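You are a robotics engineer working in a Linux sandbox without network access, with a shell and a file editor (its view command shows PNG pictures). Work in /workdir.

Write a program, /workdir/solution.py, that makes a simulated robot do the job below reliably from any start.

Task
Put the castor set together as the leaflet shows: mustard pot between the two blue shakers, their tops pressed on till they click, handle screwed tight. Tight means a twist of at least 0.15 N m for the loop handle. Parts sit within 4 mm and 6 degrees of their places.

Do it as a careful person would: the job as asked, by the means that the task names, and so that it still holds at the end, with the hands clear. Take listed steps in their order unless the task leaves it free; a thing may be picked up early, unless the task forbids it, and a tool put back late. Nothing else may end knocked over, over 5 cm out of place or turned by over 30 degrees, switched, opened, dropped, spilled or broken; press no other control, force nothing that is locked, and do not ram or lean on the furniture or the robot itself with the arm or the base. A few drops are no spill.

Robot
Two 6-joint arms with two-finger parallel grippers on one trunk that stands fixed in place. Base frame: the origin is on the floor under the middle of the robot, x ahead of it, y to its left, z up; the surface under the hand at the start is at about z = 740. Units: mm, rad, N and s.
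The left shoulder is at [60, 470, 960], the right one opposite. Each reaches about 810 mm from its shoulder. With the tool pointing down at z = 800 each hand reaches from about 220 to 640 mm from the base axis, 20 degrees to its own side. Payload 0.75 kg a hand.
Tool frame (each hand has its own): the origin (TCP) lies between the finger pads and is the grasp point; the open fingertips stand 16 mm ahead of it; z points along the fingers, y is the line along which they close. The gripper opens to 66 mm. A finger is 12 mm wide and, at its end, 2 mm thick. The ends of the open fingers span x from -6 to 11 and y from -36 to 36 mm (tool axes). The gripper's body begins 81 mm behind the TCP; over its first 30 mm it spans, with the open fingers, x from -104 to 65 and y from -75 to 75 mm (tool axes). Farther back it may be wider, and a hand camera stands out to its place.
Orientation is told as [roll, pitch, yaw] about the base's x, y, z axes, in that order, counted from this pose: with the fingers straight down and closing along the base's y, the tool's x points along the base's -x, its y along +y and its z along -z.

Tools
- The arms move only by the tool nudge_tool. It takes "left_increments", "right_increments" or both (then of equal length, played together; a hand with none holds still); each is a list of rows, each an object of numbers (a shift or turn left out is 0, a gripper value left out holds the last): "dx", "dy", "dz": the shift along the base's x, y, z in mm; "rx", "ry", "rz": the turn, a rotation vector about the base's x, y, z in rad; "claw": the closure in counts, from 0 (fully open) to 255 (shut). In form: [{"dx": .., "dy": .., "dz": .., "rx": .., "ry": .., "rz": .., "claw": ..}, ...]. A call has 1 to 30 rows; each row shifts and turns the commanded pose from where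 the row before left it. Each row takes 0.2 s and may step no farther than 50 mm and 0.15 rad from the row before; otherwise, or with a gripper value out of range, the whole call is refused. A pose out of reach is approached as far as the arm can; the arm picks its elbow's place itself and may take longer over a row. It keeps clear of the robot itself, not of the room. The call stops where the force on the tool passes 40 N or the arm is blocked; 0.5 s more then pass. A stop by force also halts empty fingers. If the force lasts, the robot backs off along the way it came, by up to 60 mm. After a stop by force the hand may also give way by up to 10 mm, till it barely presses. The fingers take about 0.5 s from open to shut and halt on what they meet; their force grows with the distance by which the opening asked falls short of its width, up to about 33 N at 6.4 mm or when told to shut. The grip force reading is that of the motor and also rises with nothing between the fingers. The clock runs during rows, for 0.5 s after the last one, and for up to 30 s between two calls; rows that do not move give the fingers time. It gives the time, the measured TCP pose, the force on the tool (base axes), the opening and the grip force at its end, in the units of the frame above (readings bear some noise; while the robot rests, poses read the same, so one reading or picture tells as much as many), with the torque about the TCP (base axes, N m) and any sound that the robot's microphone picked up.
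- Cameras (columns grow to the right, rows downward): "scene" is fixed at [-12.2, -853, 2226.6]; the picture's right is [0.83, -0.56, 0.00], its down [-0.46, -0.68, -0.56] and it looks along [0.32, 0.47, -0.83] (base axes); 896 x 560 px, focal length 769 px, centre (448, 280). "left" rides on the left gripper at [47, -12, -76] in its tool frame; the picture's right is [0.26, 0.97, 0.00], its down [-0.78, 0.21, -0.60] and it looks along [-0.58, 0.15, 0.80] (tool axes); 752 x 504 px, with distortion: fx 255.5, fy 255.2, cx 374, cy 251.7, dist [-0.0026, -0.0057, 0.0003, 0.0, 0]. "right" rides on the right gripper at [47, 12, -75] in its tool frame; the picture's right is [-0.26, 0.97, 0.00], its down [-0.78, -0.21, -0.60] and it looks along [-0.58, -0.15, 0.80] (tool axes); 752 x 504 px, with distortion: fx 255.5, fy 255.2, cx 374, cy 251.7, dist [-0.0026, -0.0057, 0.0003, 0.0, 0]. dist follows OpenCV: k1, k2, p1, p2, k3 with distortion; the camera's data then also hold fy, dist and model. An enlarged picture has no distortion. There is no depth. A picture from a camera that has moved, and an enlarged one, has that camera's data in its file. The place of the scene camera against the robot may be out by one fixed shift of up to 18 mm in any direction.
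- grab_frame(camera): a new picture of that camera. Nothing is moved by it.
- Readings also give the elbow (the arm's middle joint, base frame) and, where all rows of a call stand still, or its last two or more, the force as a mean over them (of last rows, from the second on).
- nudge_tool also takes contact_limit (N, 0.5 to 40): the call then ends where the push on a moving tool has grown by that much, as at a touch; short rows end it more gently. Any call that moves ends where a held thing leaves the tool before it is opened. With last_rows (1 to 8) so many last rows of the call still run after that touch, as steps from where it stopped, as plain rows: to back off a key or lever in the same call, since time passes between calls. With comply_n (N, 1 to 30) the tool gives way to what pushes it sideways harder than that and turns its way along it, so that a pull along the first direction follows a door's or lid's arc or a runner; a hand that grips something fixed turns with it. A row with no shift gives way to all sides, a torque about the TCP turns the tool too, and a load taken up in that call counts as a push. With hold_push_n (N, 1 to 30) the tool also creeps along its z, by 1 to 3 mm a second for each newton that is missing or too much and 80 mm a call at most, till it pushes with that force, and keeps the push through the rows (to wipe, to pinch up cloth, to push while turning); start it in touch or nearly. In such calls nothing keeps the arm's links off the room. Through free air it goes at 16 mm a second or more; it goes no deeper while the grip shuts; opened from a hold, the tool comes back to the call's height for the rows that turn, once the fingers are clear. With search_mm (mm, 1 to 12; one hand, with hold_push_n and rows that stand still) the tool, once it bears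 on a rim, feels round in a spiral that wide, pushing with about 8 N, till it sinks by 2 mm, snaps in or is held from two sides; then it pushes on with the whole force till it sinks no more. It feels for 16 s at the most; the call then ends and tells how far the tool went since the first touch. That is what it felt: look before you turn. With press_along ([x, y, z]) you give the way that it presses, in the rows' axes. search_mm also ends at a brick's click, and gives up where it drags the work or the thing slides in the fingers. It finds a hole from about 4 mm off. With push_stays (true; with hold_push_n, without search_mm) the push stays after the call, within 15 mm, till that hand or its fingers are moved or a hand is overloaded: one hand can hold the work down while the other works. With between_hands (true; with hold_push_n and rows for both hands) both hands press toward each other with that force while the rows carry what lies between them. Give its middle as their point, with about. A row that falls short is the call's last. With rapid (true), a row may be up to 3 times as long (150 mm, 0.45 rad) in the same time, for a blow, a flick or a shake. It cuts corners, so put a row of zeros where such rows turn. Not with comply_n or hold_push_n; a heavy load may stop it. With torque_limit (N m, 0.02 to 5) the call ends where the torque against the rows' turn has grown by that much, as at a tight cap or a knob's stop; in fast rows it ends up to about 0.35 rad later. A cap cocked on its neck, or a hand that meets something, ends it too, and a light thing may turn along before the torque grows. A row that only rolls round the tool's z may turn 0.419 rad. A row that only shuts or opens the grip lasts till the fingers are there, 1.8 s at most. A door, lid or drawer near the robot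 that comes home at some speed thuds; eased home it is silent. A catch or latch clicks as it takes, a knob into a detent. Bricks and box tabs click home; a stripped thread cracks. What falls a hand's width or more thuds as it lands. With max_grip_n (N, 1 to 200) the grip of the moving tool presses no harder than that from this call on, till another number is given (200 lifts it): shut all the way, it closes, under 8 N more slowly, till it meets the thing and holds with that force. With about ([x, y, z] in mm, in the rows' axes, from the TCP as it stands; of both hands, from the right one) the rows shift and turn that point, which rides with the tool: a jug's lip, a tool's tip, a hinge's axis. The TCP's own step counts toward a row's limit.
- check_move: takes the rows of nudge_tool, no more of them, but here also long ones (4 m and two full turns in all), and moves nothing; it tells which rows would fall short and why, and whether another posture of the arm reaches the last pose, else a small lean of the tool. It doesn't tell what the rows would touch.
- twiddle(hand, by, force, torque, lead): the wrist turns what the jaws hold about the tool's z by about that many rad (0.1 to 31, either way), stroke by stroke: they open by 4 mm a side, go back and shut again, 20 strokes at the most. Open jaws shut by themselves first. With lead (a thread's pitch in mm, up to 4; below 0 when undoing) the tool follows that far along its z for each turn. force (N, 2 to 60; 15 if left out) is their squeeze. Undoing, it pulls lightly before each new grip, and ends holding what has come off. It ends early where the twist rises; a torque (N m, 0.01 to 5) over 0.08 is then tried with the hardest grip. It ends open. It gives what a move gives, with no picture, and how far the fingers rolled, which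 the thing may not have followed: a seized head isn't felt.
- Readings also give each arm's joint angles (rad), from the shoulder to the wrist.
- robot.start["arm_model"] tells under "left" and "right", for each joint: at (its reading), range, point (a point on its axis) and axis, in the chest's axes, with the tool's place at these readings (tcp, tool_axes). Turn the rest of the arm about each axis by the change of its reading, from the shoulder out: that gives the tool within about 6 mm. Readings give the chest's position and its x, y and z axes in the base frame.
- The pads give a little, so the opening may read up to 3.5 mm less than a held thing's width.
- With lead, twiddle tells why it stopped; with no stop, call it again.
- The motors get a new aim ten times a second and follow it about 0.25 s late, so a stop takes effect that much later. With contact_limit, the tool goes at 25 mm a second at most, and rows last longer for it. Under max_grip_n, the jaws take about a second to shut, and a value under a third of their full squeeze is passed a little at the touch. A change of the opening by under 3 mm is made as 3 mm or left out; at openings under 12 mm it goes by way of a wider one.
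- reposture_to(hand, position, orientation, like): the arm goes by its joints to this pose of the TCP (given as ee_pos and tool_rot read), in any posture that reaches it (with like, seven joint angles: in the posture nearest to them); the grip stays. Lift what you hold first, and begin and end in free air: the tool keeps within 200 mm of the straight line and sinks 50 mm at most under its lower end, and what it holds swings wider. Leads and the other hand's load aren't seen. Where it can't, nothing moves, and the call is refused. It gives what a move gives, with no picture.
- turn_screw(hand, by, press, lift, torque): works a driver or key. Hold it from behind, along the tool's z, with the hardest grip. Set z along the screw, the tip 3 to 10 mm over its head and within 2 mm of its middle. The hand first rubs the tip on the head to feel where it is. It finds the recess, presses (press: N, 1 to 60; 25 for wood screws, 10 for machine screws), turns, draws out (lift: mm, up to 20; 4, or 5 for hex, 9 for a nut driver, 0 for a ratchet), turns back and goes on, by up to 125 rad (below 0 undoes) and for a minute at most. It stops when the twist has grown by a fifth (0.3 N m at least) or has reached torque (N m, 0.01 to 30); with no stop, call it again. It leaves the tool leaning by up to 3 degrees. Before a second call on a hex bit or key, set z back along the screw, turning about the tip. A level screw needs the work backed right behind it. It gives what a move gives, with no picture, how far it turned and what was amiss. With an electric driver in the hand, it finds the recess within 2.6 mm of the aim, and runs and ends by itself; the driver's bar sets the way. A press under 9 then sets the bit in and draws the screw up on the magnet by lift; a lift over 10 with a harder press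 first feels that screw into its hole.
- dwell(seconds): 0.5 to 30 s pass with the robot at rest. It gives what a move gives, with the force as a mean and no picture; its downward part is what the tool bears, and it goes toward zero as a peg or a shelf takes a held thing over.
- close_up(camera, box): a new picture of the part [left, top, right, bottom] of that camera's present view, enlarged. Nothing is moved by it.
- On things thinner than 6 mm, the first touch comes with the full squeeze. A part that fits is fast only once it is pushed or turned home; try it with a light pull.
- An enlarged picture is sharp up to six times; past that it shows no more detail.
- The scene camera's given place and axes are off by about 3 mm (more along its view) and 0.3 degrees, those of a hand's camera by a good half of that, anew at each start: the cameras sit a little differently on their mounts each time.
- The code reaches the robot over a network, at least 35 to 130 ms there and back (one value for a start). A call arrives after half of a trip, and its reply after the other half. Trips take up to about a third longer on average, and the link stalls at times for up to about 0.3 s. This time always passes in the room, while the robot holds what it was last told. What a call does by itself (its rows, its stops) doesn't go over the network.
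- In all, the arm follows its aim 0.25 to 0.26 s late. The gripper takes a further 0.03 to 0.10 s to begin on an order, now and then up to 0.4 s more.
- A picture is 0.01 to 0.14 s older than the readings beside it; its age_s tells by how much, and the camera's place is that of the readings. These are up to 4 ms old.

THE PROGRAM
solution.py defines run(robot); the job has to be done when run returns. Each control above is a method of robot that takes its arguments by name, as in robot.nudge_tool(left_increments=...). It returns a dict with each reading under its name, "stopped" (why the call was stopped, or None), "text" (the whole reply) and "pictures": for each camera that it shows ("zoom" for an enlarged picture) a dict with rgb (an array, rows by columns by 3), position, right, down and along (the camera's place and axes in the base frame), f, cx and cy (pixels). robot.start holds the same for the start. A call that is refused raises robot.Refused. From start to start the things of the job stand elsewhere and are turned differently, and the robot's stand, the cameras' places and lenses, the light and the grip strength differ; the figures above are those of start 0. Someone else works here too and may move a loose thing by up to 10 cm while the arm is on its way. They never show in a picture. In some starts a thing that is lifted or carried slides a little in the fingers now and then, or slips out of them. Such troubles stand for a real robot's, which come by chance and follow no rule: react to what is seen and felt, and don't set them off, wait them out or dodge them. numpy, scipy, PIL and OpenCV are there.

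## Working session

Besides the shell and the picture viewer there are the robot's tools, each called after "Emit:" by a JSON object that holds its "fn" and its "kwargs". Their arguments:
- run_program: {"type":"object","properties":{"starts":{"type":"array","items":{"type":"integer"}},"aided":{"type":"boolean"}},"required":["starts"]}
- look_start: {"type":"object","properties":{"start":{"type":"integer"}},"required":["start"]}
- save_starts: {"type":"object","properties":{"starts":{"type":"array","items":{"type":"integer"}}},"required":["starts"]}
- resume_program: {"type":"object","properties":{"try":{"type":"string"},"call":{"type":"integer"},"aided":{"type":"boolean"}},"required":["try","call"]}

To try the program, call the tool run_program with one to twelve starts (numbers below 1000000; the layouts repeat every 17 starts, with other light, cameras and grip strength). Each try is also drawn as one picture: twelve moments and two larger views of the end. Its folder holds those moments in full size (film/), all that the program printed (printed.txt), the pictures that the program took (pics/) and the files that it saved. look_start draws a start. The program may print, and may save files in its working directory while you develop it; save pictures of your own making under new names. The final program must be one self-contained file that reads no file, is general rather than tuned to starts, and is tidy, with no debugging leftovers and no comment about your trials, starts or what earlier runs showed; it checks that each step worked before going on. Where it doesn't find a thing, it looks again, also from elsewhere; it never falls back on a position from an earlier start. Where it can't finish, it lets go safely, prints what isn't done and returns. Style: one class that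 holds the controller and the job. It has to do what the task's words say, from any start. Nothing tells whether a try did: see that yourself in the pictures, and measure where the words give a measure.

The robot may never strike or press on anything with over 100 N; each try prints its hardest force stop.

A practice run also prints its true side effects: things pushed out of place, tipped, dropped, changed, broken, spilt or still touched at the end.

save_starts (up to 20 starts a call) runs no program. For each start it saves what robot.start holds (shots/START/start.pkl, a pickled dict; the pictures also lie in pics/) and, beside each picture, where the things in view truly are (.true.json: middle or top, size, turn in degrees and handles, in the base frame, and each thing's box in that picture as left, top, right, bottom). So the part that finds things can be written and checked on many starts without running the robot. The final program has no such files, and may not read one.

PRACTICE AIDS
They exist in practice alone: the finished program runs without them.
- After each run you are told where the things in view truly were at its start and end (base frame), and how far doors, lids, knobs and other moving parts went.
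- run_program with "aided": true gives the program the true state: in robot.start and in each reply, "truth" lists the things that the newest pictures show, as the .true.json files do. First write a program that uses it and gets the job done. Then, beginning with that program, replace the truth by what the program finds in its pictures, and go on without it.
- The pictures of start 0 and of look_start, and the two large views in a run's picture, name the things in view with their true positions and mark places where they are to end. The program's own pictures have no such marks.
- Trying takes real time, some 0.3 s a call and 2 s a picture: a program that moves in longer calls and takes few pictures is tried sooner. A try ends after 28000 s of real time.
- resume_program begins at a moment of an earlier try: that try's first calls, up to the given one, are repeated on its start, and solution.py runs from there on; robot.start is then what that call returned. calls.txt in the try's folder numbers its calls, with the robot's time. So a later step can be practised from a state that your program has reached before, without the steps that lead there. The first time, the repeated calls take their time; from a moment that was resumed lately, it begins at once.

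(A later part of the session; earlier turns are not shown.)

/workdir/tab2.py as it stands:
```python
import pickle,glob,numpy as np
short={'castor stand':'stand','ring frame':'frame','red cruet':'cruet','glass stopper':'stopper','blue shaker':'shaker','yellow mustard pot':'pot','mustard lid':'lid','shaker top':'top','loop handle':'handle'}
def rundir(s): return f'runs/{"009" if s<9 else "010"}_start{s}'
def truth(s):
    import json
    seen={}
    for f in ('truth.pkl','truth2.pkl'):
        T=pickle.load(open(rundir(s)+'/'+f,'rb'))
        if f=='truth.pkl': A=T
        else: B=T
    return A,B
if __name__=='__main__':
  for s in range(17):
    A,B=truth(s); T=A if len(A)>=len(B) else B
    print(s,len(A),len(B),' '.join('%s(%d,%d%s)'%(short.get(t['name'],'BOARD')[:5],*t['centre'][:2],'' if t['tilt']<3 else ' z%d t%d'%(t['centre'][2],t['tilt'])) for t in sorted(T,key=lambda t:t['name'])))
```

```bash
cd /workdir; cat src/65_look.py src/70_handle.py src/dev_base.py; cat exp.py
```

```text
    # ------------------------------------------------------------ taking pictures

    def picture(self, camera, box=None):
        """A picture of a camera, or of a part of its view, with the camera's true pose."""
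        box = [0, 0, *self.lenses[camera]["size"]] if box is None else box
        data = self.call("close_up", camera=camera, box=[int(v) for v in box])["pictures"]["zoom"]
        view = Record(camera=camera, rgb=np.ascontiguousarray(data["rgb"]), f=data["f"], features=None,
                      centre=np.array([data["cx"], data["cy"]]) - 0.5, pose=self.scene.pose, clear=None)
        if camera in self.arms:
            arm = self.arms[camera]
            view.q = backward(shift(-arm.shoulder) @ camera_pose(data) @ inverse(arm.given_mount))
            view.pose = tool_pose(arm, view.q) @ arm.mount
        view.size, view.blockers = np.array(view.rgb.shape[1::-1]), self.blockers(camera)
        view.clear = clear_pixels(view)
        return prepare_edges(view)

    def blockers(self, camera):
        """The planes of those pieces of the robot that can be in a camera's way."""
        own = self.arms.get(camera)
        pieces = [planes_of(piece, 2) for arm in self.arms.values() if arm is not own for piece in arm_pieces(arm)]
        if own:
            pieces += [planes_of(carry(tool_pose(own), piece), 0.8) for piece in finger_pieces(own.opening)]
        return pieces

    def lens(self, camera):
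        """A camera's whole view as it is now, without a picture."""
        arm = self.arms.get(camera)
        return Record(pose=tool_pose(arm) @ arm.mount if arm else self.scene.pose,
                      blockers=self.blockers(camera), **self.lenses[camera])

    def tiles(self, camera, spots, grain):
        """Enlarged pictures, of about grain mm a pixel, of those spots that a camera sees now."""
        lens, views = self.lens(camera), []
        pixels, depth = project(lens, spots[in_sight(lens, spots)])
        while len(pixels):
            windows = np.clip(np.outer(lens.f * grain / depth, lens.size), lens.size / 6, lens.size)
            inside = (np.abs(pixels - pixels[:, None]) < 0.43 * windows[:, None]).all(-1)
            best = np.argmax(inside @ (1 / inside.sum(0)))
            if views and inside[best].sum() < 5:
                break
            middle = (pixels[inside[best]].min(0) + pixels[inside[best]].max(0)) / 2
            corner = np.clip(middle - windows[best] / 2, 0, lens.size - windows[best])
            views.append(self.picture(camera, [*corner, *(corner + windows[best])]))
            pixels, depth = pixels[~inside[best]], depth[~inside[best]]
        return views

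    def open_to(self, eye, spots, ignored):
        """Which spots no known thing hides from an eye."""
        sight = spots[:, None] + unit(eye - spots)[:, None] * np.arange(4, 160, 6.0)[:, None]
        return clearance(self.things(*ignored), sight, 0).min(1) > -0.5

    def glance(self, spots, ignored=(), cameras=("left", "right", "scene")):
        """One picture of some spots from each camera that sees a good part of them as it stands."""
        views = []
        for camera in cameras:
            lens = self.lens(camera)
            seen = in_sight(lens, spots) & self.open_to(place_of(lens.pose), spots, ignored)
            pixels, depth = project(lens, spots[seen])
            if seen.mean() > 0.25 and depth.mean() / lens.f / 6 < 0.6:
                share = np.clip(max((np.ptp(pixels, axis=0) + 16 * lens.f / depth.min()) / lens.size),
                                max(0.17 * lens.f / depth.mean(), 1 / 6), 1)
                corner = np.clip((pixels.min(0) + pixels.max(0) - share * lens.size) / 2, 0, (1 - share) * lens.size)
                views.append(self.picture(camera, [*corner, *(corner + share * lens.size)]))
        return views

    def viewpoints(self, arm, spots, grain, ignored, count):
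        """Free poses of a hand, each with the directions from which its camera sees some spots."""
        other, chance = self.other(arm), self.chance
        targets = spots[chance.integers(len(spots), size=2000)] + chance.normal(size=(2000, 3)) * [30, 30, 0]
        aims = turn(chance.normal(size=(2000, 3)) * [0.45, 0.45, 0]) @ spin(Z, chance.uniform(-3, 3, 2000)) @ TOOL_DOWN
        backs = chance.uniform([-180, -60, -900 * grain], [-30, 60, -330 * grain], (2000, 3))
        poses = shift(targets) @ aims @ shift(backs * [-1, 1, 1])
        poses = poses[(joint_margin(arm, poses) > 0.1) & (poses[:, 2, 3] > (870 if self.parts else 930))][:2 * count]
        obstacles = self.things() + (obstacles_of(other) if other.held else [])
        poses = poses[clearance(obstacles, carry(poses, hand_points(arm.opening)[::3]), 36).min(1) > 35][:count]
        fingers = [planes_of(carry(inverse(arm.mount), piece), 2) for piece in finger_pieces(arm.opening)]
        lens = Record(pose=np.eye(4), blockers=fingers, **self.lenses[arm.hand])
        beyond = Record(blockers=[planes_of(piece, 2) for piece in arm_pieces(other) if other.held], **self.lenses[arm.hand])
        options = []
        for pose in poses:
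            beyond.pose = pose @ arm.mount
            local, eye = carry(inverse(beyond.pose), spots), place_of(beyond.pose)
            seen = in_sight(lens, local) & in_sight(beyond, spots) & (length(local) < 1250 * grain)
            seen[seen] = self.open_to(eye, spots[seen], ignored)
            options.append((arm, pose, unit(eye - spots) * seen[:, None]))
        return options

    def look_around(self, spots, wanted, views, ignored=(), grain=0.45, tiled=True):
        """Adds pictures of the free hands to some views till spots have been seen from several sides."""
        views, options = list(views), None
        while True:
            covered = {}
            for view in views:
                eye = tuple(place_of(view.pose).round())
                covered[eye] = covered.get(eye, False) | in_sight(view, spots)
            sights = [unit(eye - spots) * (seen & self.open_to(eye, spots, ignored))[:, None]
                      for eye, seen in covered.items()]
            need = np.clip(wanted - sum(dot(sight, sight) for sight in sights) + np.zeros(len(spots)), 0, 2)
            if need.mean() < 0.05:
                return views
            if options is None:
                options = [option for arm in self.arms.values() if not arm.held
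                           for option in self.viewpoints(arm, spots, grain, ignored, 150 if tiled else 80)]
            gains = [0.0]
            for arm, pose, sight in options:
                nearest = np.max([dot(sight, other) for other in sights] + [0 * need], 0)
                novelty = np.clip(np.arccos(nearest.clip(0, 1)) / (0.4 if tiled else 0.9), 0, 1)
                effort = np.abs(joints_for(arm, pose) - arm.q).max() + 2 * arm.parked
                gains.append(np.mean(need * length(sight) * novelty) / (1 + 0.1 * effort))
            if max(gains) < (0.05 if tiled else 0.2):
                return views
            arm, pose, sight = options.pop(np.argmax(gains) - 1)
            if find_way(arm, joints_for(arm, pose), self.things() + (obstacles_of(self.other(arm)) if self.other(arm).held else [])):
                self.travel(arm, pose)
                views += (self.tiles(arm.hand, spots[need * length(sight) > 0.01], grain) if tiled
                          else self.glance(spots, ignored, [arm.hand]))

    # ------------------------------------------------------------ finding things

    def calibration_views(self):
        """Shows each hand camera the room from nine postures."""
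        for arm in self.arms.values():
            self.park(arm)
        views = [self.picture("scene")]
        for arm in self.arms.values():
            for inward, radius, height, tilt, roll, lean in CALIBRATION_POSTURES:
                bearing = -arm.side * inward
                position = arm.shoulder + [radius * np.cos(bearing), radius * np.sin(bearing), height]
                self.swing(arm, [joints_for(arm, radial_pose(arm, position, tilt, arm.side * roll, arm.side * lean))])
                views.append(self.picture(arm.hand))
            self.park(arm)
        return views

    def find_room(self, views):
        """Finds the board and the leaflet."""
        for view in views:
            prepare_search(view, view.clear)
        self.room = [find_flat(BOARD, views, (430, -250, -1.85), (640, 250, -1.3), BOARD_TOP),
                     find_flat(LEAFLET, views, (600, -350, -0.4), (850, 350, 0.4), BOARD_TOP - 1),
                     Record(solid=FURNITURE, pose=np.eye(4))]

    def level(self, views):
        """Turns and lifts the calibration so that the board lies level at its height."""
        board, leaflet = (fit(thing, views, [], [3, 3, 3, 0.01, 0.004, 0.004], (2, 1.2, 0.8, 0.5))
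                          for thing in self.room[:2])
        level = shift([*place_of(board.pose)[:2], BOARD_TOP]) @ spin(Z, heading(board.pose[:3, 0])) @ inverse(board.pose)
        for item in [board, leaflet, self.scene] + views:
            item.pose = level @ item.pose
        for arm in self.arms.values():
            arm.base = level @ arm.base
        for view in views:
            view.blockers = [planes @ inverse(level) for planes in view.blockers]
        self.ground = ground_of(self.room)

    def spots_near_board(self, spacing, margin):
        x, y = np.mgrid[-420 - margin:421 + margin:spacing, -130 - margin:131 + margin:spacing]
        return carry(self.room[0].pose, np.dstack([x, y, 0.0 * x]).reshape(-1, 3))

    # ------------------------------------------------------------ handling parts

    def take(self, plan):
        """Looks at a part once more, grips it and lifts it."""
        arm, part = plan.arm, plan.part
        back = 26 - carry(inverse(plan.grasp), part.solid.hull)[:, 2].min()
        self.set_jaws(arm, plan.width + 12)
        self.travel(arm, part.pose @ plan.grasp @ shift(-back * Z))
        before = part.pose
        measure(part, self.glance(carry(part.pose, part.solid.hull), [part]), self.things(part), self.ground, 1.0)
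        self.log("before grasp", part.kind, round(part.score, 2), step_between(before, part.pose)[:3])
        if part.score < LEAST_SCORE:
            raise RuntimeError(f"the {part.kind} is no longer where it was")
        pose = part.pose @ plan.grasp
        self.settle(arm, pose @ shift(-(back - 5) * Z), tolerance=1.5, tries=3)
        self.slide(arm, pose @ shift(-4 * Z))
        self.log("settled", self.settle(arm, pose, tolerance=0.8), step_between(tool_pose(arm), pose)[:3])
        self.set_jaws(arm, 0)
        if not -6 < arm.opening - plan.width < 4:
            raise RuntimeError(f"the fingers did not get the {part.kind}")
        grip = inverse(tool_pose(arm)) @ part.pose
        arm.grip = shift(-place_of(grip, place_of(plan.grasp, PAD))[1] * Y) @ grip
        arm.held = part
        self.slide(arm, shift(25 * Z) @ tool_pose(arm))

    def compare(self, arm, host, views, spread):
        """Measures the held part in pictures that are first lined up on its host, if it has one."""
        part, others = arm.held, self.things(host) + [arm.held]
        if host:
            before = host.pose
            fit(host, views, others, spread * np.array([1, 1, 0.3, 0, 0, host.solid.turns[2]]))
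            self.log("host", host.kind, round(host.score, 2), step_between(before, host.pose)[:3])
            if host.score < LEAST_SCORE:
                raise RuntimeError(f"the {host.kind} is no longer where it was")
            for view in views:
                axes = shift(middle_of(host) - place_of(view.pose)) @ view.pose
                seen = fit(Record(**vars(host)), [view], others, [0.7, 0.7, 0, 0, 0, 0], (0.8, 0.5, 0.4), axes)
                self.log("  view", view.camera, view.n, round(seen.score, 2), int(seen.evidence), step_between(host.pose, seen.pose)[:3])
                if seen.score > 0.3 and seen.evidence > 40:
                    view.pose = host.pose @ inverse(seen.pose) @ view.pose
        tool = tool_pose(arm)
        fit(part, views, self.things(), spread * np.array([1, 0.5, 1.2, 0.015, 0.03, 0.01]), axes=tool @ shift(PAD))
        self.log("held", part.kind, round(part.score, 2), int(part.evidence), step_between(arm.grip, inverse(tool) @ part.pose)[:3],
                 np.degrees(step_between(arm.grip, inverse(tool) @ part.pose)[3:]))
        if part.score < LEAST_SCORE:
            raise RuntimeError(f"the {part.kind} is not in the fingers as it should be")
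        arm.grip = inverse(tool) @ part.pose

    def tool_for(self, plan, place, height):
        """The tool's pose, near the planned one, at which the held part is at a height over a place."""
        pose = plan.put @ plan.arm.grip
        pose = turn(arc(pose[:3, 2], place[:3, 2])) @ pose
        return shift(place_of(place) + height * Z - place_of(pose)) @ pose @ inverse(plan.arm.grip)

    def lower(self, plan, place, height, force=3.0):
        """Lowers the held part to a height over a place or till it bears; tells how high it then is."""
        arm = plan.arm
        self.slide(arm, self.tool_for(plan, place, height), stride=5, touching=True)
        for _ in range(4):
            now = arm.held.pose[2, 3] - place[2, 3]
            self.log("lower", round(height, 1), step_between(place, arm.held.pose)[:3])
            if now < height + 1.5:
                break
            self.push(arm, min(force, now - height), place_of(arm.grip))
            if arm.held.pose[2, 3] - place[2, 3] > now - 0.4:
                break
        self.log("lowered", step_between(place, arm.held.pose)[:3])
        return arm.held.pose[2, 3] - place[2, 3]

    def let_go(self, arm, width):
        """Takes the push off, opens the fingers and draws them back till they are clear."""
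        self.command(arm, [aim_for(arm.q, 0.5 * arm.slack)])
        part, arm.held = arm.held, None
        self.set_jaws(arm, width + 8)
        back = 24 - carry(arm.grip, part.solid.hull)[:, 2].min()
        self.slide(arm, tool_pose(arm) @ shift(-back * Z), stride=6)

    def set_down(self, plan):
        """Puts the held part on a free place."""
        arm, part = plan.arm, plan.part
        self.travel(arm, self.tool_for(plan, plan.place, 25))
        self.compare(arm, None, self.glance(carry(part.pose, part.solid.hull)), 1.5)
        self.slide(arm, self.tool_for(plan, plan.place, 8))
        self.settle(arm, self.tool_for(plan, plan.place, 4), place_of(arm.grip), 1.0, 4)
        self.lower(plan, plan.place, -3, 2.0)
        self.let_go(arm, plan.width)
        before = part.pose
        measure(part, self.glance(carry(part.pose, part.solid.hull), [part]), self.things(part), self.ground)
        self.log("set down", round(part.score, 2), step_between(before, part.pose)[:3])

    def set_in(self, plan, seat):
        """Lines the held part up over its seat and lowers it into that, again if it lands on the rim."""
        arm, part, host = plan.arm, plan.part, seat.host

        def spots():
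            rim = carry(host.pose @ seat.pose, np.c_[circle(0, 0, seat.rim), [seat.entry] * 12])
            return np.r_[carry(part.pose, part.solid.hull[::3]), rim, rim]

        self.travel(arm, self.tool_for(plan, host.pose @ seat.pose, seat.entry + 35))
        self.compare(arm, host, self.glance(spots(), [host]), 1.5)
        for _ in range(3):
            self.slide(arm, self.tool_for(plan, host.pose @ seat.pose, seat.entry + 8))
            views = self.look_around(spots(), 1.6, self.glance(spots(), [host]), [host], 0.3, tiled=False)
            self.compare(arm, host, views, 0.8)
            place = host.pose @ seat.pose
            self.log("settled", self.settle(arm, self.tool_for(plan, place, seat.entry + 3), place_of(arm.grip), 0.5),
                     step_between(place, part.pose)[:3])
            if self.lower(plan, place, seat.entry - 6) < seat.entry - 3:
                return self.lower(plan, place, -2)
        raise RuntimeError(f"the {part.kind} does not go into its seat")

    # ------------------------------------------------------------ the job

    def free_place(self, part, radius):
        """A free spot on the table in front of the board that both arms reach well."""
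        x, y = np.mgrid[240:460:10, -200:200:10].reshape(2, -1)
        spots = np.c_[x, y, 0 * x + TABLE_TOP]
        rings = np.concatenate([np.c_[circle(0, 0, share * radius, 24), [6] * 24] for share in (0.3, 0.65, 1)])
        gaps = clearance(self.things(part)[:2] + self.things(part)[3:], spots[:, None] + rings).min(1)
        reach = np.max([length((spots - arm.shoulder)[:, :2]) + 40 * (arm.side < 0) for arm in self.arms.values()], 0)
        return shift(spots[np.argmin(reach + 10 * np.maximum(15 - gaps, 0) + 3 * np.maximum(285 - x, 0))])

    def plan(self, part, places, most_pitch=np.pi):
        plan = plan_move(self.arms.values(), part, places, self.things(part)[3:], self.room, most_pitch)
        if np.isfinite(plan.cost):
            self.log("plan", part.kind, plan.arm.hand, round(plan.cost, 2), "pitch", round(np.degrees(plan.pitch)), place_of(plan.place))
        return plan

import pickle, os, sys, time
np.set_printoptions(precision=2, suppress=True, linewidth=200)
class Dev(CastorSet):
    ncall = 0
    def call(self, name, **a):
        r = CastorSet.call(self, name, **a); self.ncall += 1
        if 'truth' in r: self.truth = r['truth']
        with open('calls.log', 'a') as f:
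            h = 'left' if 'left_increments' in a or a.get('hand') == 'left' else 'right'
            o = {k: (len(v) if k.endswith('increments') else v) for k, v in a.items()}
            extra = [l for l in r.get('text', '').split('\n') if not l.startswith(('left_', 'right_', 'chest', 'time')) and 'joints allow' not in l and 'times; it' not in l]
            print(self.ncall, name, o, *([r['time'], place_of(tool_pose(self.arms[h])), 'F', r[h+'_contact_force'], 'T', r[h+'_ft_torque'], 'w', r[h+'_width'], r[h+'_finger_force']] if h+'_ee_pos' in r else []), r.get('stopped') or '', *extra, file=f)
        return r
    def picture(self, camera, box=None):
        v = CastorSet.picture(self, camera, box); v.n = self.ncall
        v.tools = {h: tool_pose(a) for h, a in self.arms.items()}; v.openings = {h: a.opening for h, a in self.arms.items()}
        os.makedirs('views', exist_ok=True)
        pickle.dump(Record(**{k: x for k, x in vars(v).items() if k not in ('clear', 'ridges', 'gaps', 'open', 'features', 'dots')}), open(f'views/{v.n:04d}.pkl', 'wb'))
        return v
    def save(self, name, path=None):
        d = {k: v for k, v in vars(self).items() if k not in ('robot', 'reply')}
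        class P(pickle.Pickler):
            def persistent_id(_, o): return next((k for k, v in ALL.items() if v is o), None)
        P(open(path or f'state_{name}.pkl', 'wb')).dump(d); print('checkpoint', name, 'call', self.ncall, file=open('calls.log', 'a'))
    @classmethod
    def load(cls, robot, path):
        class U(pickle.Unpickler):
            def persistent_load(_, k): return ALL[k]
        s = cls.__new__(cls); vars(s).update(U(open(path, 'rb')).load()); s.robot = robot; s.reply = getattr(robot, 'start', None); return s
    def find_truth(self, name): return [t for t in self.truth if name in t['name']]
    def log(self, *a): print('   #', *a, file=open('calls.log', 'a'))
ALL = dict(SOLIDS, BOARD=BOARD, LEAFLET=LEAFLET, FURNITURE=FURNITURE)
RES = dict(zip(range(17), [92, 93, 97, 94, 90, 93, 90, 85, 91, 95, 89, 89, 85, 98, 92, 95, 102]))
def layout(): return int(os.getcwd().split('start')[-1].split('_')[0]) % 17
def run(robot):
    d=Dev.load(robot,f'/workdir/st/det{layout()}.pkl'); P={p.kind:p for p in d.parts}
    a=d.arms['right']; data=[]
    for pos in ([290,-20,860],[440,-60,880]):
        d.travel(a,radial_pose(a,pos,0,.3)); a0=a.aim.copy(); q0=a.q.copy(); s0=a.slack.copy(); rec=[]
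        step=np.array([1,5,2.5,2,1,2])/1000
        for sgn in [1]*12+[0]*3+[-1]*16+[0]*3+[1]*12+[-1]*3+[1]*5:
            if sgn: d.command(a,[a.aim+sgn*step])
            else: d.call('dwell',seconds=2)
            rec.append(np.r_[1000*(a.aim-a0),1000*(a.q-q0),d.reply['right_contact_force'],d.reply['right_ft_torque']])
        data.append((q0,s0,np.array(rec))); a.slack=np.ones(6); a.aim=aim_for(a.q,a.slack)
    pickle.dump(data,open('hyst.pkl','wb'))
    stand=P['stand']; plan=d.plan(stand,[(d.free_place(stand,85),25,0)])
    d.set_jaws(a,20); pose=stand.pose@plan.grasp; d.travel(a,shift(40*Z)@pose); d.slide(a,pose); d.settle(a,pose); d.set_jaws(a,0)
    lead=-jacobian(a,PAD)[2]/STIFFNESS
    for sgn in [-1]*13+[1]*13:
        d.command(a,[a.aim+sgn*lead*3]); print(place_of(tool_pose(a)),d.reply['right_contact_force'])
    d.set_jaws(a,30); d.slide(a,shift(50*Z)@tool_pose(a))
```

```bash
cd /workdir; cat src/45_fit.py src/50_search.py; cat det.py
```

```text
# ---------------------------------------------------------------- fitting shapes to pictures

def visible_edges(view, thing, others=(), most=300):
    """Points on those edges of a thing that a picture shows, in its own axes, with runs and normals."""
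    solid = thing.solid
    rays = place_of(inverse(thing.pose), place_of(view.pose)) - solid.edges[:, 0]
    first, second = dot(solid.edges[:, 2], rays) > 0, dot(solid.edges[:, 3], rays) > 0
    chosen = np.flatnonzero((first != second) | ((solid.styles != SMOOTH) & first))
    chosen = chosen[in_sight(view, carry(thing.pose, solid.edges[chosen, 0]))]
    thinning = max(len(chosen) / most, 1.0)
    chosen = chosen[np.arange(len(chosen)) * 0.618034 % 1 <= 1 / thinning]
    sight = solid.edges[chosen, :1] + unit(rays[chosen])[:, None] * SIGHT_STEPS[:, None]
    chosen = chosen[clearance([thing, *others], carry(thing.pose, sight), 0).min(1) > -0.45]
    normals = np.cross(solid.edges[chosen, 1], unit(rays[chosen]))
    return Record(points=solid.edges[chosen, 0], runs=solid.edges[chosen, 1], normals=unit(normals),
                  lengths=length(normals) * thinning, outer=(first != second)[chosen],
                  dotted=solid.styles[chosen] == DOTTED)


def in_sight(view, points):
    """Which points lie in the picture and are not hidden by the robot."""
    pixels, depth = project(view, points)
    x, y = np.moveaxis(pixels, -1, 0)
    seen = (depth > 20) & (x >= 0) & (y >= 0) & (x < view.size[0] - 1) & (y < view.size[1] - 1)
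    doubtful = seen.copy()
    if view.clear is not None:
        doubtful[seen] = view.clear[y[seen].astype(int), x[seen].astype(int)] == 0
    eye = place_of(view.pose)
    rays = (points[doubtful] - eye).astype("f4").T
    free = np.ones(rays.shape[1], bool)
    for planes in view.blockers if len(free) else ():
        heights = (planes[:, :3] @ eye + planes[:, 3]).astype("f4")
        rates = planes[:, :3].astype("f4") @ rays / -heights[:, None]
        free &= rates[heights > 0].min(0, initial=1e9) < rates[heights < 0].max(0, initial=1.0)
    seen[doubtful] = free
    return seen


def clear_pixels(view):
    """The mask of the pixels that do not show the robot."""
    grid = np.dstack(np.meshgrid(*(np.linspace(1, size - 2, size // 5) for size in view.size)))
    far = carry(view.pose, 1500 * rays_of(view, grid))
    return cv2.resize(in_sight(view, far).astype(np.uint8), view.size)


def prepare_edges(view):
    """Marks the ridges of a picture's colour slope, each with twice its angle and its strength."""
    image = cv2.GaussianBlur(np.sqrt(view.rgb.astype("f4") + 8), (0, 0), 1.2)
    slope_x, slope_y = cv2.Sobel(image, -1, 1, 0), cv2.Sobel(image, -1, 0, 1)
    xx, yy, xy = (cv2.transform(a * b, np.ones((1, 3))) for a, b in
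                  ((slope_x, slope_x), (slope_y, slope_y), (slope_x, slope_y)))
    power, angles = xx + yy, cv2.phase(xx - yy, 2 * xy)
    columns, rows = np.meshgrid(*(np.arange(size, dtype="f4") for size in view.size))
    right, down = 1.8 * np.cos(angles / 2), 1.8 * np.sin(angles / 2)
    beside = np.maximum(*(cv2.remap(power, columns + way * right, rows + way * down, cv2.INTER_LINEAR)
                          for way in (1, -1)))
    floor = 20 * float(np.percentile(power[::4, ::4], 35)) + 0.1
    strength = (power > beside) * power / (power + floor)
    view.ridges = cv2.merge([np.cos(angles) * strength, np.sin(angles) * strength])
    return view


def dot_gaps(view):
    """Maps how many pixels each one is from the nearest small dark dot."""
    if not hasattr(view, "dots"):
        grey, blobs = np.log(cv2.cvtColor(view.rgb, cv2.COLOR_RGB2GRAY).astype("f4") + 20), 0
        for size in (1.3, 2.6):
            soft = cv2.GaussianBlur(grey, (0, 0), size)
            xx, yy, xy = (cv2.Sobel(soft, -1, *order) * size ** 2 / 4 for order in ((2, 0), (0, 2), (1, 1)))
            blobs = np.maximum(blobs, (xx + yy) / 2 - 1.5 * cv2.magnitude((xx - yy) / 2, xy))
        peaks = (blobs > 0.018) & (blobs == cv2.dilate(blobs, np.ones((5, 5))))
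        view.dots = cv2.distanceTransform((~peaks).astype(np.uint8), cv2.DIST_L2, 5)
    return view.dots


def edge_response(view, pose, edges, offsets):
    """How clearly the picture shows an edge at offsets (mm) from each expected one, from 0 to 1."""
    pixels, beside, ahead = project(view, carry(pose, edges.points + 0.1 * np.array(
        [0 * edges.runs, edges.normals, edges.runs])))[0].astype("f4")
    spots = pixels.T[..., None] + (beside - pixels).T[..., None] * (10 * offsets).astype("f4")
    cosine, sine = cv2.split(cv2.remap(view.ridges, *spots, cv2.INTER_LINEAR))
    angle = 2 * heading(ahead - pixels)[:, None] + np.pi
    strength = cv2.magnitude(cosine, sine)
    agreement = (cosine * np.cos(angle) + sine * np.sin(angle)) / (strength + 1e-6)
    response = strength * np.exp(6 * (agreement - 1))
    if edges.dotted.any():
        gaps = cv2.remap(dot_gaps(view), *spots, cv2.INTER_LINEAR, borderValue=99)
        gaps /= 10 * length(beside - pixels)[:, None]
        response[edges.dotted] = 1 / (1 + np.square(gaps[edges.dotted] / 1.3))
    return response


def best_step(slopes, weights, response, offsets, blur):
    """Tries many steps at random, to find about where the most edges agree."""
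    chance = np.random.default_rng(0)
    pitch = offsets[1] - offsets[0]
    soft = cv2.GaussianBlur(cv2.dilate(response, np.ones((1, 2 * int(0.7 * blur / pitch) + 1))), (0, 1), 0.7 * blur / pitch)
    step, rows = np.zeros(6), np.arange(len(soft))[:, None]
    for width in (1.0, 1.0, 0.5, 0.25):
        steps = np.r_[[step], step + width * chance.normal(size=(250, 6))]
        columns = ((slopes @ steps.T - offsets[0]) / pitch + 0.5).astype(int).clip(0, len(offsets) - 1)
        step = steps[np.argmax(weights @ soft[rows, columns] - 0.5 * dot(steps, steps))]
    return step


def fit(thing, views, others, spread, blurs=(1.2, 0.8, 0.5), axes=None):
    """Moves a thing till its edges lie on those in the pictures, and scores how well they do.

    The spread tells how far it may be from its pose now: three shifts and three turns, in the axes
    given (its own, at its middle, if none are). Each blur (mm) makes one round.
    """
    axes = thing.pose @ shift(thing.solid.middle) if axes is None else axes
    spread, start, moved = np.array(spread, float), thing.pose, np.zeros(6)
    thing.score, thing.evidence = 0.0, 0.0
    for number, blur in enumerate(blurs):
        reach = 3 * blur + (0 if number else 2.5 * max(spread[:3].max(), 0.5 * thing.solid.radius * spread[3:5].max()))
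        offsets = np.linspace(-reach, reach, 2 * int(reach / 0.25) + 1)
        if number < 2:
            seen = [(view, visible_edges(view, thing, others, 250 if number else 100)) for view in views]
            seen = [(view, edges) for view, edges in seen if len(edges.points) > 4]
        if not seen:
            return thing
        points, normals, lengths = (np.concatenate([getattr(edges, key) for _, edges in seen])
                                    for key in ("points", "normals", "lengths"))
        local = inverse(axes) @ thing.pose
        normals = normals @ local[:3, :3].T
        slopes = np.c_[normals, np.cross(carry(local, points), normals)] * spread
        response = np.concatenate([edge_response(view, thing.pose, edges, offsets) for view, edges in seen])
        weights = lengths / lengths.sum() * min(lengths.sum(), 150) / 1.5
        step = np.zeros(6) if number else best_step(slopes, weights, response, offsets, blur)
        for _ in range(5):
            gaps = (offsets - (slopes @ step)[:, None]).astype("f4")
            pull = response * np.exp(np.maximum(gaps * gaps * (-0.5 / blur ** 2), -12))
            near = np.square(np.square(pull + 1e-3))
            gap, support = dot(near, gaps) / near.sum(1), pull.max(1)
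            weighted = slopes.T * weights * support / blur ** 2
            step = step + np.linalg.solve(weighted @ slopes + np.eye(6), weighted @ gap - moved - step)
        moved = moved + step
        change = moved * spread
        thing.pose = axes @ shift(change[:3]) @ turn(change[3:]) @ inverse(axes) @ start
        thing.score, thing.evidence = weights @ support / weights.sum(), lengths.sum()
    return thing

# ---------------------------------------------------------------- searching pictures for shapes

TEMPLATE_SIZE = 48
ANY_EDGE = 8
LEAST_SCORE = 0.22
TINTS = {"cruet": (176, 130), "shaker": (114, 120), "pot": (20, 140)}  # hue and least saturation


def templates_of(solid):
    """For each of the SIDES, evenly spread points of the edges seen from there, with their runs."""
    if not hasattr(solid, "templates"):
        solid.templates = []
        for side in SIDES:
            eye = solid.middle + 1000 * side
            view = Record(pose=shift(eye) @ turn(arc(Z + 1e-4, -side)), f=1.0, centre=np.array([5, 5]),
                          size=np.array([11, 11]), blockers=[], clear=None)
            edges = visible_edges(view, Record(solid=solid, pose=np.eye(4)), most=600)
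            order = np.argsort(heading(project(view, edges.points)[0] - 5))
            total = np.cumsum((edges.lengths * np.where(edges.outer, 1, 0.4) * ~edges.dotted)[order])
            picks = order[np.searchsorted(total, total[-1] * (np.arange(TEMPLATE_SIZE) * 0.618 % 1))]
            pairs = np.stack([edges.points[picks], edges.points[picks] + unit(edges.runs[picks])], 1)
            solid.templates.append(np.pad(pairs, ((0, 0), (0, 0), (0, 1)), constant_values=1))
        solid.templates = np.array(solid.templates, "f4")
    return solid.templates


def tinted(view, kind):
    """The mask of the pixels that have the colour of a kind of bottle."""
    hue, saturation, _ = cv2.split(cv2.cvtColor(cv2.blur(view.rgb, (3, 3)), cv2.COLOR_RGB2HSV))
    own_hue, least_saturation = TINTS[kind]
    mask = (np.abs((hue.astype(int) - own_hue + 90) % 180 - 90) < 10) & (saturation > least_saturation)
    return cv2.morphologyEx(mask.astype(np.uint8), cv2.MORPH_OPEN, np.ones((3, 3)))


def unexplained(view, known):
    """The mask of the pixels that show neither the robot nor known things; of flat ones the edges count."""
    mask = view.clear.copy()
    for thing in known:
        if thing.solid is LEAFLET or thing.solid.radius < 75:
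            pixels, depth = project(view, carry(thing.pose, thing.solid.edges[:, 0]))
            if (depth > 20).any():
                cv2.fillPoly(mask, [cv2.convexHull(pixels[depth > 20].astype(np.int32))], 0)
        if thing.solid is not FURNITURE:
            edges = visible_edges(view, thing, most=1500)
            ends = carry(thing.pose, edges.points[:, None] + edges.runs[:, None] * [[-0.5], [0.5]])
            cv2.polylines(mask, list(project(view, ends)[0].astype(np.int32)), False, 0, 6)
    return mask


def prepare_search(view, telling, possible=1):
    """Maps, at half size, the distance to the nearest possible edge of each slant in telling pixels."""
    cosine, sine = cv2.split(view.ridges)
    strong = ((cv2.magnitude(cosine, sine) > 0.5) & (telling * possible > 0)).astype(np.uint8)
    labels, sizes = cv2.connectedComponentsWithStats(strong)[1:3]
    rows, columns = np.nonzero(strong)
    long = sizes[labels[rows, columns], cv2.CC_STAT_AREA] > 14
    rows, columns = rows[long], columns[long]
    slants = np.arctan2(sine[rows, columns], cosine[rows, columns])
    view.gaps = np.ones((9,) + telling[::2, ::2].shape, np.uint8)
    for number, layer in enumerate(view.gaps):
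        own = (np.abs(wrap(slants - np.pi * number / 4)) < 0.62) | (number == ANY_EDGE)
        layer[rows[own] // 2, columns[own] // 2] = 0
        layer[:] = 2 * np.minimum(cv2.distanceTransform(layer, cv2.DIST_L2, 3), 127)
    view.gaps |= 255 * (1 - telling[::2, ::2])


def edge_gaps(view, pixels, depth, layers):
    """How far (mm) pixels are from an edge in some layers of a view's map, and where that is known."""
    columns, rows = np.moveaxis(pixels + 0.5, -1, 0).astype(np.int32)
    inside = (depth > 20) & (columns >= 0) & (columns < view.size[0]) & (rows >= 0) & (rows < view.size[1])
    gaps = view.gaps[layers, rows * inside >> 1, columns * inside >> 1]
    return gaps * depth / float(view.f), inside & (gaps < 255)


def rate(solid, poses, views, tolerance, count=TEMPLATE_SIZE):
    """For many poses, the share of a solid's edges that the pictures show within a tolerance."""
    found, expected = np.zeros(len(poses)), np.zeros(len(poses))
    middles, transposed = place_of(poses, solid.middle), np.swapaxes(poses[:, :, :], 1, 2)[..., :3].astype("f4")
    for view in views:
        pixels, depth = project(view, middles)
        slack = (0.7 * solid.radius * view.f / np.maximum(depth, 20))[:, None]
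        shown = np.flatnonzero((depth > -solid.radius) & ((pixels > -slack) & (pixels < view.size + slack)).all(1))
        towards = dot(transposed[shown, :3], (place_of(view.pose) - middles[shown])[:, None])
        template = templates_of(solid)[(towards @ SIDES.T).argmax(1), :count]
        pixels, depth = project(view, template.reshape(len(shown), 2 * count, 4) @ transposed[shown])
        slants = (heading(pixels[:, 1::2] - pixels[:, ::2]) * (8 / np.pi) + 12.5).astype(np.int32) & 7
        gaps, known = edge_gaps(view, pixels[:, ::2], depth[:, ::2], slants)
        found[shown] += (known * np.maximum(1 - np.square(gaps / tolerance), 0)).sum(1)
        expected[shown] += known.sum(1)
    return found / (expected + 0.5 * count)


def best_apart(solid, poses, rates, count, distance):
    """The best-rated poses, leaving out those close to a better one."""
    order = np.argsort(-rates)[:3000]
    ends = carry(poses[order], np.outer([-1, 1], Z) * solid.radius * 0.7 + solid.middle).reshape(-1, 6)
    left, chosen = np.ones(len(order), bool), []
    while left.any() and len(chosen) < count:
        chosen.append(order[left.argmax()])
        left &= np.linalg.norm(ends - ends[left.argmax()], axis=1) > distance
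    return poses[chosen]


def search(solid, poses, views, tolerance, freedom=(1, 1, 1, 1, 1, 1)):
    """Narrows many guessed poses down to a few that match the pictures, best first."""
    chance = np.random.default_rng(len(poses))
    rates = np.concatenate([rate(solid, some, views, tolerance, 24)
                            for some in np.array_split(poses, len(poses) // 4000 + 1)])
    for count, share in ((150, 0.8), (60, 0.6), (30, 0.45), (20, 0.3)):
        poses = np.repeat(best_apart(solid, poses, rates, count, tolerance * 1.5), 40, 0)
        steps = chance.normal(size=(len(poses), 6)) * freedom * 0.45 * share * tolerance
        steps[::40] = 0
        poses = poses @ shift(steps[:, :3]) @ turn(1.5 * steps[:, 3:] * solid.turns, solid.middle)
        rates = rate(solid, poses, views, share * tolerance)
    return best_apart(solid, poses, rates, 8, tolerance * 2)


def find_flat(solid, views, low, high, height):
    """Finds a large thing that stands level within a range of x, y and heading."""
    x, y, yaw = np.random.default_rng(0).uniform(low, high, (12000, 3)).T
    guesses = shift(np.c_[x, y, 0 * x + height]) @ spin(Z, yaw)
    things = [fit(Record(solid=solid, pose=pose), views, [], [4, 4, 3, 0.006, 0.006, 0.01], (3, 2, 1.5, 1))
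              for pose in search(solid, guesses, views, 12, (1, 1, 0.3, 0, 0, 1))[:3]]
    return max(things, key=lambda thing: thing.score)


def lay_down(solid, poses, ground):
    """Lowers poses till the solid rests on the ground, a map of heights 4 mm apart."""
    points = carry(poses, solid.hull)
    cells = np.clip(((points[..., :2] - TABLE_CORNER) / 4).round().astype(int), 0, np.array(ground.shape) - 1)
    return shift(np.outer((ground[cells[..., 0], cells[..., 1]] - points[..., 2]).max(1), Z)) @ poses


def ground_of(things):
    x, y = np.mgrid[0:800:4, 0:1600:4] + TABLE_CORNER[:, None, None]
    points = np.dstack([x, y, 0 * x + 900])
    for _ in range(16):
        points[..., 2] -= clearance(things, points)
    return cv2.medianBlur(points[..., 2].astype("f4"), 5)


def showing(views, thing):
    """Those views that show some of a thing."""
    return [view for view in views if in_sight(view, carry(thing.pose, thing.solid.hull)).mean() > 0.15]


def measure(thing, views, others, ground, spread=1.5):
    """Fits a loose part freely and as standing on the ground, and prefers the latter if it is as good."""
    views = showing(views, thing)
    fit(thing, views, others, spread * np.r_[1, 1, 1, thing.solid.turns])
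    if tilt_of(thing.pose) < 8 / thing.solid.radius:
        upright = Record(**vars(thing))
        upright.pose = lay_down(thing.solid, turn([arc(thing.pose[:3, 2], Z)], middle_of(thing)) @ thing.pose, ground)[0]
        if fit(upright, views, others, [2, 2, 0.7, 0, 0, thing.solid.turns[2]]).score > 0.9 * thing.score:
            vars(thing).update(vars(upright))
    return thing


def candidates(kind, views, known, spots, ground):
    """Parts of a kind that might be at some spots, fitted to pictures that are prepared for the search."""
    solid, chance = SOLIDS[kind], np.random.default_rng(len(known))
    large = solid.radius > 75
    if not large:
        gaps, seen = np.swapaxes([edge_gaps(view, *project(view, spots + 8 * Z), ANY_EDGE) for view in views], 0, 1)
        spots = spots[((gaps < (17 if kind in TINTS else 10)) * seen).sum(0) > 0.7 * seen.sum(0) + 0.5]
    count = min(len(spots) * (1 if large else 30), 30000)
    tilts = np.choose(chance.choice(4, count, p=[1, 0, 0, 0] if large else [0.15, 0.4, 0.05, 0.4]),
                      [0, np.pi / 2, np.pi, np.arccos(chance.uniform(-0.6, 1, count))])
    yaws, rolls = chance.uniform(0, 2 * np.pi, (2, count))
    rolls = np.where(np.abs(tilts - np.pi / 2) < 0.3, np.pi / 2 + 0.5 * np.sin(rolls), rolls)
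    places = np.resize(chance.permutation(spots), (count, 3)) + chance.uniform(-2, 2, (count, 3))
    guesses = shift(places) @ spin(Z, yaws) @ spin(Y, tilts) @ spin(Z, rolls) @ shift(-solid.middle)
    guesses = lay_down(solid, guesses, ground)
    guesses = guesses[clearance(known, place_of(guesses, solid.middle)) > 1]
    if not len(guesses):
        return []
    tolerance = 8 if large else 5 if solid.radius > 30 else 3.5
    poses = search(solid, guesses, views, tolerance, (1, 1, 0.3, 0.2, 0.2, 1) if large else 1)
    return [measure(Record(kind=kind, solid=solid, pose=pose), views, known, ground) for pose in poses[:3 if large else 8]]


def fits_in(thing, known):
    """Whether a thing that is believed found rests on something and runs through nothing."""
    gaps = clearance(known, carry(thing.pose, thing.solid.edges[:, 0]))
    inside = min(clearance([thing], carry(other.pose, other.solid.edges[:, 0])).min() for other in known)
    return -3 < gaps.min() < 3.5 and np.median(gaps) > 3 and inside > -3


def find_parts(kinds, views, known, spots):
    """Looks for parts of some kinds around some spots; large and coloured parts come first."""
    missing, found = list(kinds), []
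    for group in (["stand"], ["frame"], ["cruet"], ["shaker"], ["pot"], ["handle"], ["lid", "stopper", "top"]):
        while wanted := [kind for kind in group if kind in missing]:
            for view in views:
                if wanted[0] in TINTS:
                    prepare_search(view, view.clear, cv2.dilate(tinted(view, wanted[0]), np.ones((7, 7))))
                else:
                    prepare_search(view, unexplained(view, known + found))
            ground = ground_of([thing for thing in known + found if thing.solid.radius > 75])
            options = [thing for kind in wanted for thing in candidates(kind, views, known + found, spots, ground)]
            count, best = len(found), max([thing.score for thing in options] + [0])
            for thing in sorted(options, key=lambda thing: -thing.score):
                if thing.kind in missing and thing.score > max(LEAST_SCORE, 0.7 * best) and fits_in(thing, known + found):
                    missing.remove(thing.kind)
                    found.append(measure(thing, views, known + found, ground))
            if len(found) == count:
                break
    return found

from viz import *
from tab2 import rundir,truth,short
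import sys
def view_of(run,n):
    v=pickle.load(open(f'{run}/views/{n:04d}.pkl','rb')); v.clear=None; v.features=None; v.clear=clear_pixels(v); return prepare_edges(v)
def true_list(s):
    A,B=truth(s); return [(short[t['name']],np.array(t['centre']),t['tilt']) for t in A if t['name'] in short]
def near(T,t):
    m=middle_of(t); k,c,tl=min(T,key=lambda x:np.linalg.norm(x[1]-m)); return k,np.linalg.norm(c-m),tl
KINDS='stand frame cruet cruet shaker shaker pot stopper stopper top top lid handle'.split()
def load(s):
    d=Dev.load(None,f'st/det{s}.pkl'); V=[view_of(rundir(s),n) for n in d.sur]
    for v,p in zip(V,d.view_poses): v.pose=p
    return d,V
if __name__=='__main__':
  os.makedirs('st',exist_ok=True)
  for s in map(int,sys.argv[1:]):
    t0=time.time(); d=Dev.load(None,rundir(s)+'/state_sur.pkl'); T=true_list(s)
    d.lenses={k:dict(vars(v),clear=None) for k,v in d.lenses.items()}; d.parts=[]; d.scene.errors=np.zeros(6); del d.level,d.board,d.leaflet,d.truth
    for a in d.arms.values(): set_errors(a,np.zeros(17))
    K=[view_of(rundir(s),n) for n in d.cal]; V=[view_of(rundir(s),n) for n in d.sur]
    calibrate(d.arms,d.scene,K,.2); calibrate(d.arms,d.scene,K,.012); d.find_room(K)
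    for v in V: a=d.arms.get(v.camera); v.pose=tool_pose(a,v.q)@a.mount if a else d.scene.pose
    n=calibrate(d.arms,d.scene,K+V,.008); t1=time.time()-t0
    old={v.n:pickle.load(open(f'{rundir(s)}/views/{v.n:04d}.pkl','rb')).pose for v in V}
    for v in V: v.blockers=[p@old[v.n]@inverse(v.pose) for p in v.blockers]
    d.level(V)
    F=d.parts=find_parts(KINDS,V,d.room,d.spots_near_board(5,145)); d.view_poses=[v.pose for v in V]
    d.save('',f'st/det{s}.pkl')
    off=np.median([middle_of(t)-min(T,key=lambda x:np.linalg.norm(x[1]-middle_of(t)))[1] for t in F],0)
    T=[(k,c+off,tl) for k,c,tl in T]; out=[]
    for t in F:
        k,e,tl=near(T,t); bad=k!=t.kind or (e>{'frame':15,'handle':6}.get(k,2.5)) or abs(tl-np.degrees(tilt_of(t.pose)))>2.5
        out.append('%s%.0f'%(t.kind[:3],100*t.score)+(' [BAD %s %.0f t%d/%d]'%(k,e,np.degrees(tilt_of(t.pose)),tl) if bad else ''))
    print(s,'n',len(F),n,'%d/%ds'%(t1,time.time()-t0),'B%.0f L%.0f'%(100*d.room[0].score,100*d.room[1].score),off.round(),*out,flush=True)
```

```bash
cd /workdir; export OMP_NUM_THREADS=1 OPENBLAS_NUM_THREADS=1; cat tab2.py; python3 tab2.py | cut -c1-330; cat viz.py; cat t13.py
```

```text
import pickle,glob,numpy as np
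short={'castor stand':'stand','ring frame':'frame','red cruet':'cruet','glass stopper':'stopper','blue shaker':'shaker','yellow mustard pot':'pot','mustard lid':'lid','shaker top':'top','loop handle':'handle'}
def rundir(s): return f'runs/{"009" if s<9 else "010"}_start{s}'
def truth(s):
    import json
    seen={}
    for f in ('truth.pkl','truth2.pkl'):
        T=pickle.load(open(rundir(s)+'/'+f,'rb'))
        if f=='truth.pkl': A=T
        else: B=T
    return A,B
if __name__=='__main__':
  for s in range(17):
    A,B=truth(s); T=A if len(A)>=len(B) else B
    print(s,len(A),len(B),' '.join('%s(%d,%d%s)'%(short.get(t['name'],'BOARD')[:5],*t['centre'][:2],'' if t['tilt']<3 else ' z%d t%d'%(t['centre'][2],t['tilt'])) for t in sorted(T,key=lambda t:t['name'])))
0 14 13 shake(521,-128) shake(507,-181) stand(468,8) stopp(576,-382) stopp(649,-194) handl(456,384 z757 t94) lid(667,-140 z760 t28) BOARD(508,17) cruet(726,-341 z759 t90) cruet(405,-216) frame(455,204) top(452,-134) top(458,-204) pot(610,-270)
1 14 13 shake(527,-87) shake(529,-157) stand(484,53) stopp(487,-441 z749 t89) stopp(668,-169) handl(521,383 z757 t94) lid(402,-101) BOARD(523,58) cruet(608,-155) cruet(638,117) frame(512,257) top(457,-89) top(459,-159) pot(613,-250)
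2 14 13 shake(531,-178) shake(533,-248) stand(469,-32) stopp(647,-142) stopp(669,-219) handl(517,312) lid(466,-354) BOARD(527,-33) cruet(588,-397) cruet(663,-284) frame(481,180) top(461,-180) top(463,-250) pot(610,-326)
3 14 13 shake(568,-189) shake(567,-259) stand(451,-59) stopp(598,-429 z758 t89) stopp(645,-287) handl(571,301) lid(625,-102) BOARD(569,-44) cruet(658,-192) cruet(634,-30) frame(565,156) top(498,-188) top(484,-278) pot(645,-348)
4 14 13 shake(564,-169) shake(583,-224) stand(459,-33) stopp(465,-207) stopp(664,-395) handl(522,318 z757 t94) lid(655,-222) BOARD(561,-10) cruet(689,-92) cruet(787,-305 z760 t90) frame(590,185) top(506,-161) top(513,-231) pot(666,-296)
5 14 13 shake(501,-131) shake(498,-201) stand(499,14) stopp(637,-258) stopp(616,-195) handl(536,340 z757 t94) lid(474,-420 z760 t26) BOARD(509,13) cruet(556,-166) cruet(674,-341 z760 t90) frame(514,213) top(431,-128) top(428,-197) pot(568,-285)
6 14 13 shake(515,-32) shake(507,-108) stand(492,107) stopp(544,-263 z758 t89) stopp(632,-145) handl(494,503 z756 t95) lid(438,-188) BOARD(502,107) cruet(592,-40) cruet(677,31 z783 t50) frame(417,309) top(436,-40) top(437,-110) pot(570,-196)
7 14 13 shake(534,-95) shake(534,-165) stand(467,93) stopp(595,-379) stopp(479,-211) handl(548,412 z757 t94) lid(407,-72) BOARD(534,50) cruet(598,-315) cruet(663,-163) frame(601,291) top(464,-95) top(464,-165) pot(608,-245)
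8 14 13 shake(535,-156) shake(537,-226) stand(403,-22) stopp(481,-284) stopp(591,-397) handl(536,403 z755 t96) lid(549,-16) BOARD(532,-11) cruet(655,168) cruet(650,1) frame(486,217) top(465,-158) top(467,-228) pot(600,-289)
9 14 13 shake(565,2) shake(553,-87) stand(535,141) stopp(556,-189) stopp(575,-268) handl(531,486) lid(413,-88 z760 t41) BOARD(545,141) cruet(671,79) cruet(651,-23) frame(531,341) top(481,-6) top(484,-76) pot(632,-150)
10 14 13 shake(532,-99) shake(527,-188) stand(513,27) stopp(575,-384) stopp(537,-306) handl(501,411 z756 t93) lid(469,-297) BOARD(523,27) cruet(711,-143 z777 t64) cruet(629,-351) frame(503,268) top(456,-119) top(457,-189) pot(604,-266)
11 14 13 shake(543,-93) shake(545,-163) stand(413,50) stopp(608,-367) stopp(649,-167) handl(543,378 z757 t94) lid(689,-240 z760 t31) BOARD(541,52) cruet(718,161 z782 t54) cruet(589,29) frame(533,251) top(473,-94) top(485,-173) pot(609,-262)
12 14 13 shake(541,-96) shake(540,-166) stand(534,49) stopp(428,-154) stopp(555,-301) handl(536,440 z757 t94) lid(405,-398) BOARD(544,49) cruet(355,82 z760 t90) cruet(715,-121 z781 t55) frame(514,274) top(471,-95) top(470,-165) pot(629,-232)
13 14 13 shake(526,-167) shake(531,-237) stand(506,-23) stopp(499,-299) stopp(527,-438) handl(489,403 z753 t87) lid(635,-405) BOARD(516,-23) cruet(690,127 z778 t61) cruet(629,-157) frame(511,224) top(463,-162) top(461,-242) pot(597,-329)
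14 14 13 shake(532,-70) shake(527,-140) stand(531,75) stopp(564,-307) stopp(529,-385 z749 t89) handl(576,449 z757 t94) lid(625,-317) BOARD(541,75) cruet(538,-205) cruet(651,-151) frame(557,273) top(473,-53) top(458,-135) pot(597,-224)
15 14 13 shake(548,-305) shake(547,-375) stand(516,-177) stopp(644,-306) stopp(474,-659 z749 t89) handl(565,266 z755 t96) lid(404,-323 z760 t28) BOARD(551,-160) cruet(449,-432) cruet(672,-163) frame(512,56) top(478,-303) top(477,-373) pot(631,-461)
16 14 13 shake(502,-200) shake(502,-281) stand(546,-65) stopp(621,-203) stopp(552,-430) handl(455,313 z757 t95) lid(602,-419) BOARD(487,-66) cruet(492,-350) cruet(622,-266) frame(468,133) top(409,-206) top(432,-286) pot(582,-355)
from devcore import *
import glob
def lv(run,n):
    v=pickle.load(open(glob.glob(f'runs/{run}*/views/{n:04d}.pkl')[0],'rb'))
    v.size=np.array(v.rgb.shape[1::-1])
    if not hasattr(v,'blockers'): v.blockers=[] if v.camera=='scene' else [planes_of(carry(v.tools[v.camera],p),.8) for p in finger_pieces(v.openings[v.camera])]
    v.clear=None; v.clear=clear_pixels(v); return v
def draw(v,things,others=(),im=None,k=1,col=(0,255,0)):
    im=cv2.resize(v.rgb,None,fx=k,fy=k,interpolation=cv2.INTER_CUBIC) if im is None else im
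    for t in things:
        e=visible_edges(v,t,[o for o in list(others)+list(things) if o is not t])
        for p in (project(v,carry(t.pose,e.points))[0]+.5)*k-.5: cv2.circle(im,(int(p[0]*16),int(p[1]*16)),14,col,-1,cv2.LINE_AA,4)
    return im
def sheet(ims,cols,w,out='v/a.png',h=None):
    h=h or int(w*ims[0].shape[0]/ims[0].shape[1]); ims=[cv2.resize(i,(w,h),interpolation=cv2.INTER_AREA) for i in ims]
    ims+=[np.zeros_like(ims[0])]*(-len(ims)%cols)
    cv2.imwrite(out,np.vstack([np.hstack(ims[i:i+cols]) for i in range(0,len(ims),cols)])[...,::-1])
def crop(v,c,half,size=400):
    """virtual camera looking at c, upright, half-width in mm"""
    eye=place_of(v.pose); z=unit(c-eye); x=unit(np.cross(z,Z)) if abs(z[2])<.98 else unit(np.cross(z,X)); y=np.cross(z,x)
    P=shift(eye); P[:3,:3]=np.c_[x,y,z]; f=np.linalg.norm(c-eye)*size/2/half
    w=Record(pose=P,f=f,centre=np.array([size/2-.5]*2),camera=v.camera,size=np.array([size,size]),blockers=v.blockers)
    g=np.dstack(np.meshgrid(np.arange(size),np.arange(size))); pix,_=project(v,eye+100*rays_of(w,g)@P[:3,:3].T); pix=pix.astype('f4')
    w.rgb=cv2.remap(v.rgb,pix[...,0],pix[...,1],cv2.INTER_CUBIC); w.clear=cv2.remap(v.clear,pix[...,0],pix[...,1],cv2.INTER_NEAREST); return w
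def ortho(v,P,u,w,ru,rw,k,step=10,grid=True,gain=1.):
    """warp picture onto plane through P's origin spanned by world dirs u (right), w (up)"""
    U,W=np.meshgrid(np.arange(ru[0],ru[1],1/k),np.arange(rw[1],rw[0],-1/k)); pix,_=project(v,P+U[...,None]*u+W[...,None]*w); pix=pix.astype('f4')
    im=cv2.remap(v.rgb,pix[...,0],pix[...,1],cv2.INTER_CUBIC); im=(255*(im/255.)**gain).astype('u1'); g=im.copy()
    for a in range(-300,300,step):
        if ru[0]<=a<ru[1]: x=int(round((a-ru[0])*k)); cv2.line(g,(x,0),(x,im.shape[0]),(0,255,255),1); cv2.putText(im,str(a),(x+2,12),0,.4,(255,255,0))
        if rw[0]<a<=rw[1]: y=int(round((rw[1]-a)*k)); cv2.line(g,(0,y),(im.shape[1],y),(0,255,255),1); cv2.putText(im,str(a),(2,y-2),0,.4,(255,255,0))
    return cv2.addWeighted(im,.75,g,.25,0) if grid else im
from det import *
for s in range(17):
    d=Dev.load(None,f'st/det{s}.pkl'); d.log=lambda *a:print(*a,end=' | '); P={p.kind:p for p in d.parts}; t0=time.time()
    plan=d.plan(P['stand'],[(d.free_place(P['stand'],85),25,0)]); P['stand'].pose=plan.place
    d.plan(P['frame'],[(plan.place@shift(42*Z),70,0)]); print(s,round(time.time()-t0,1))
```

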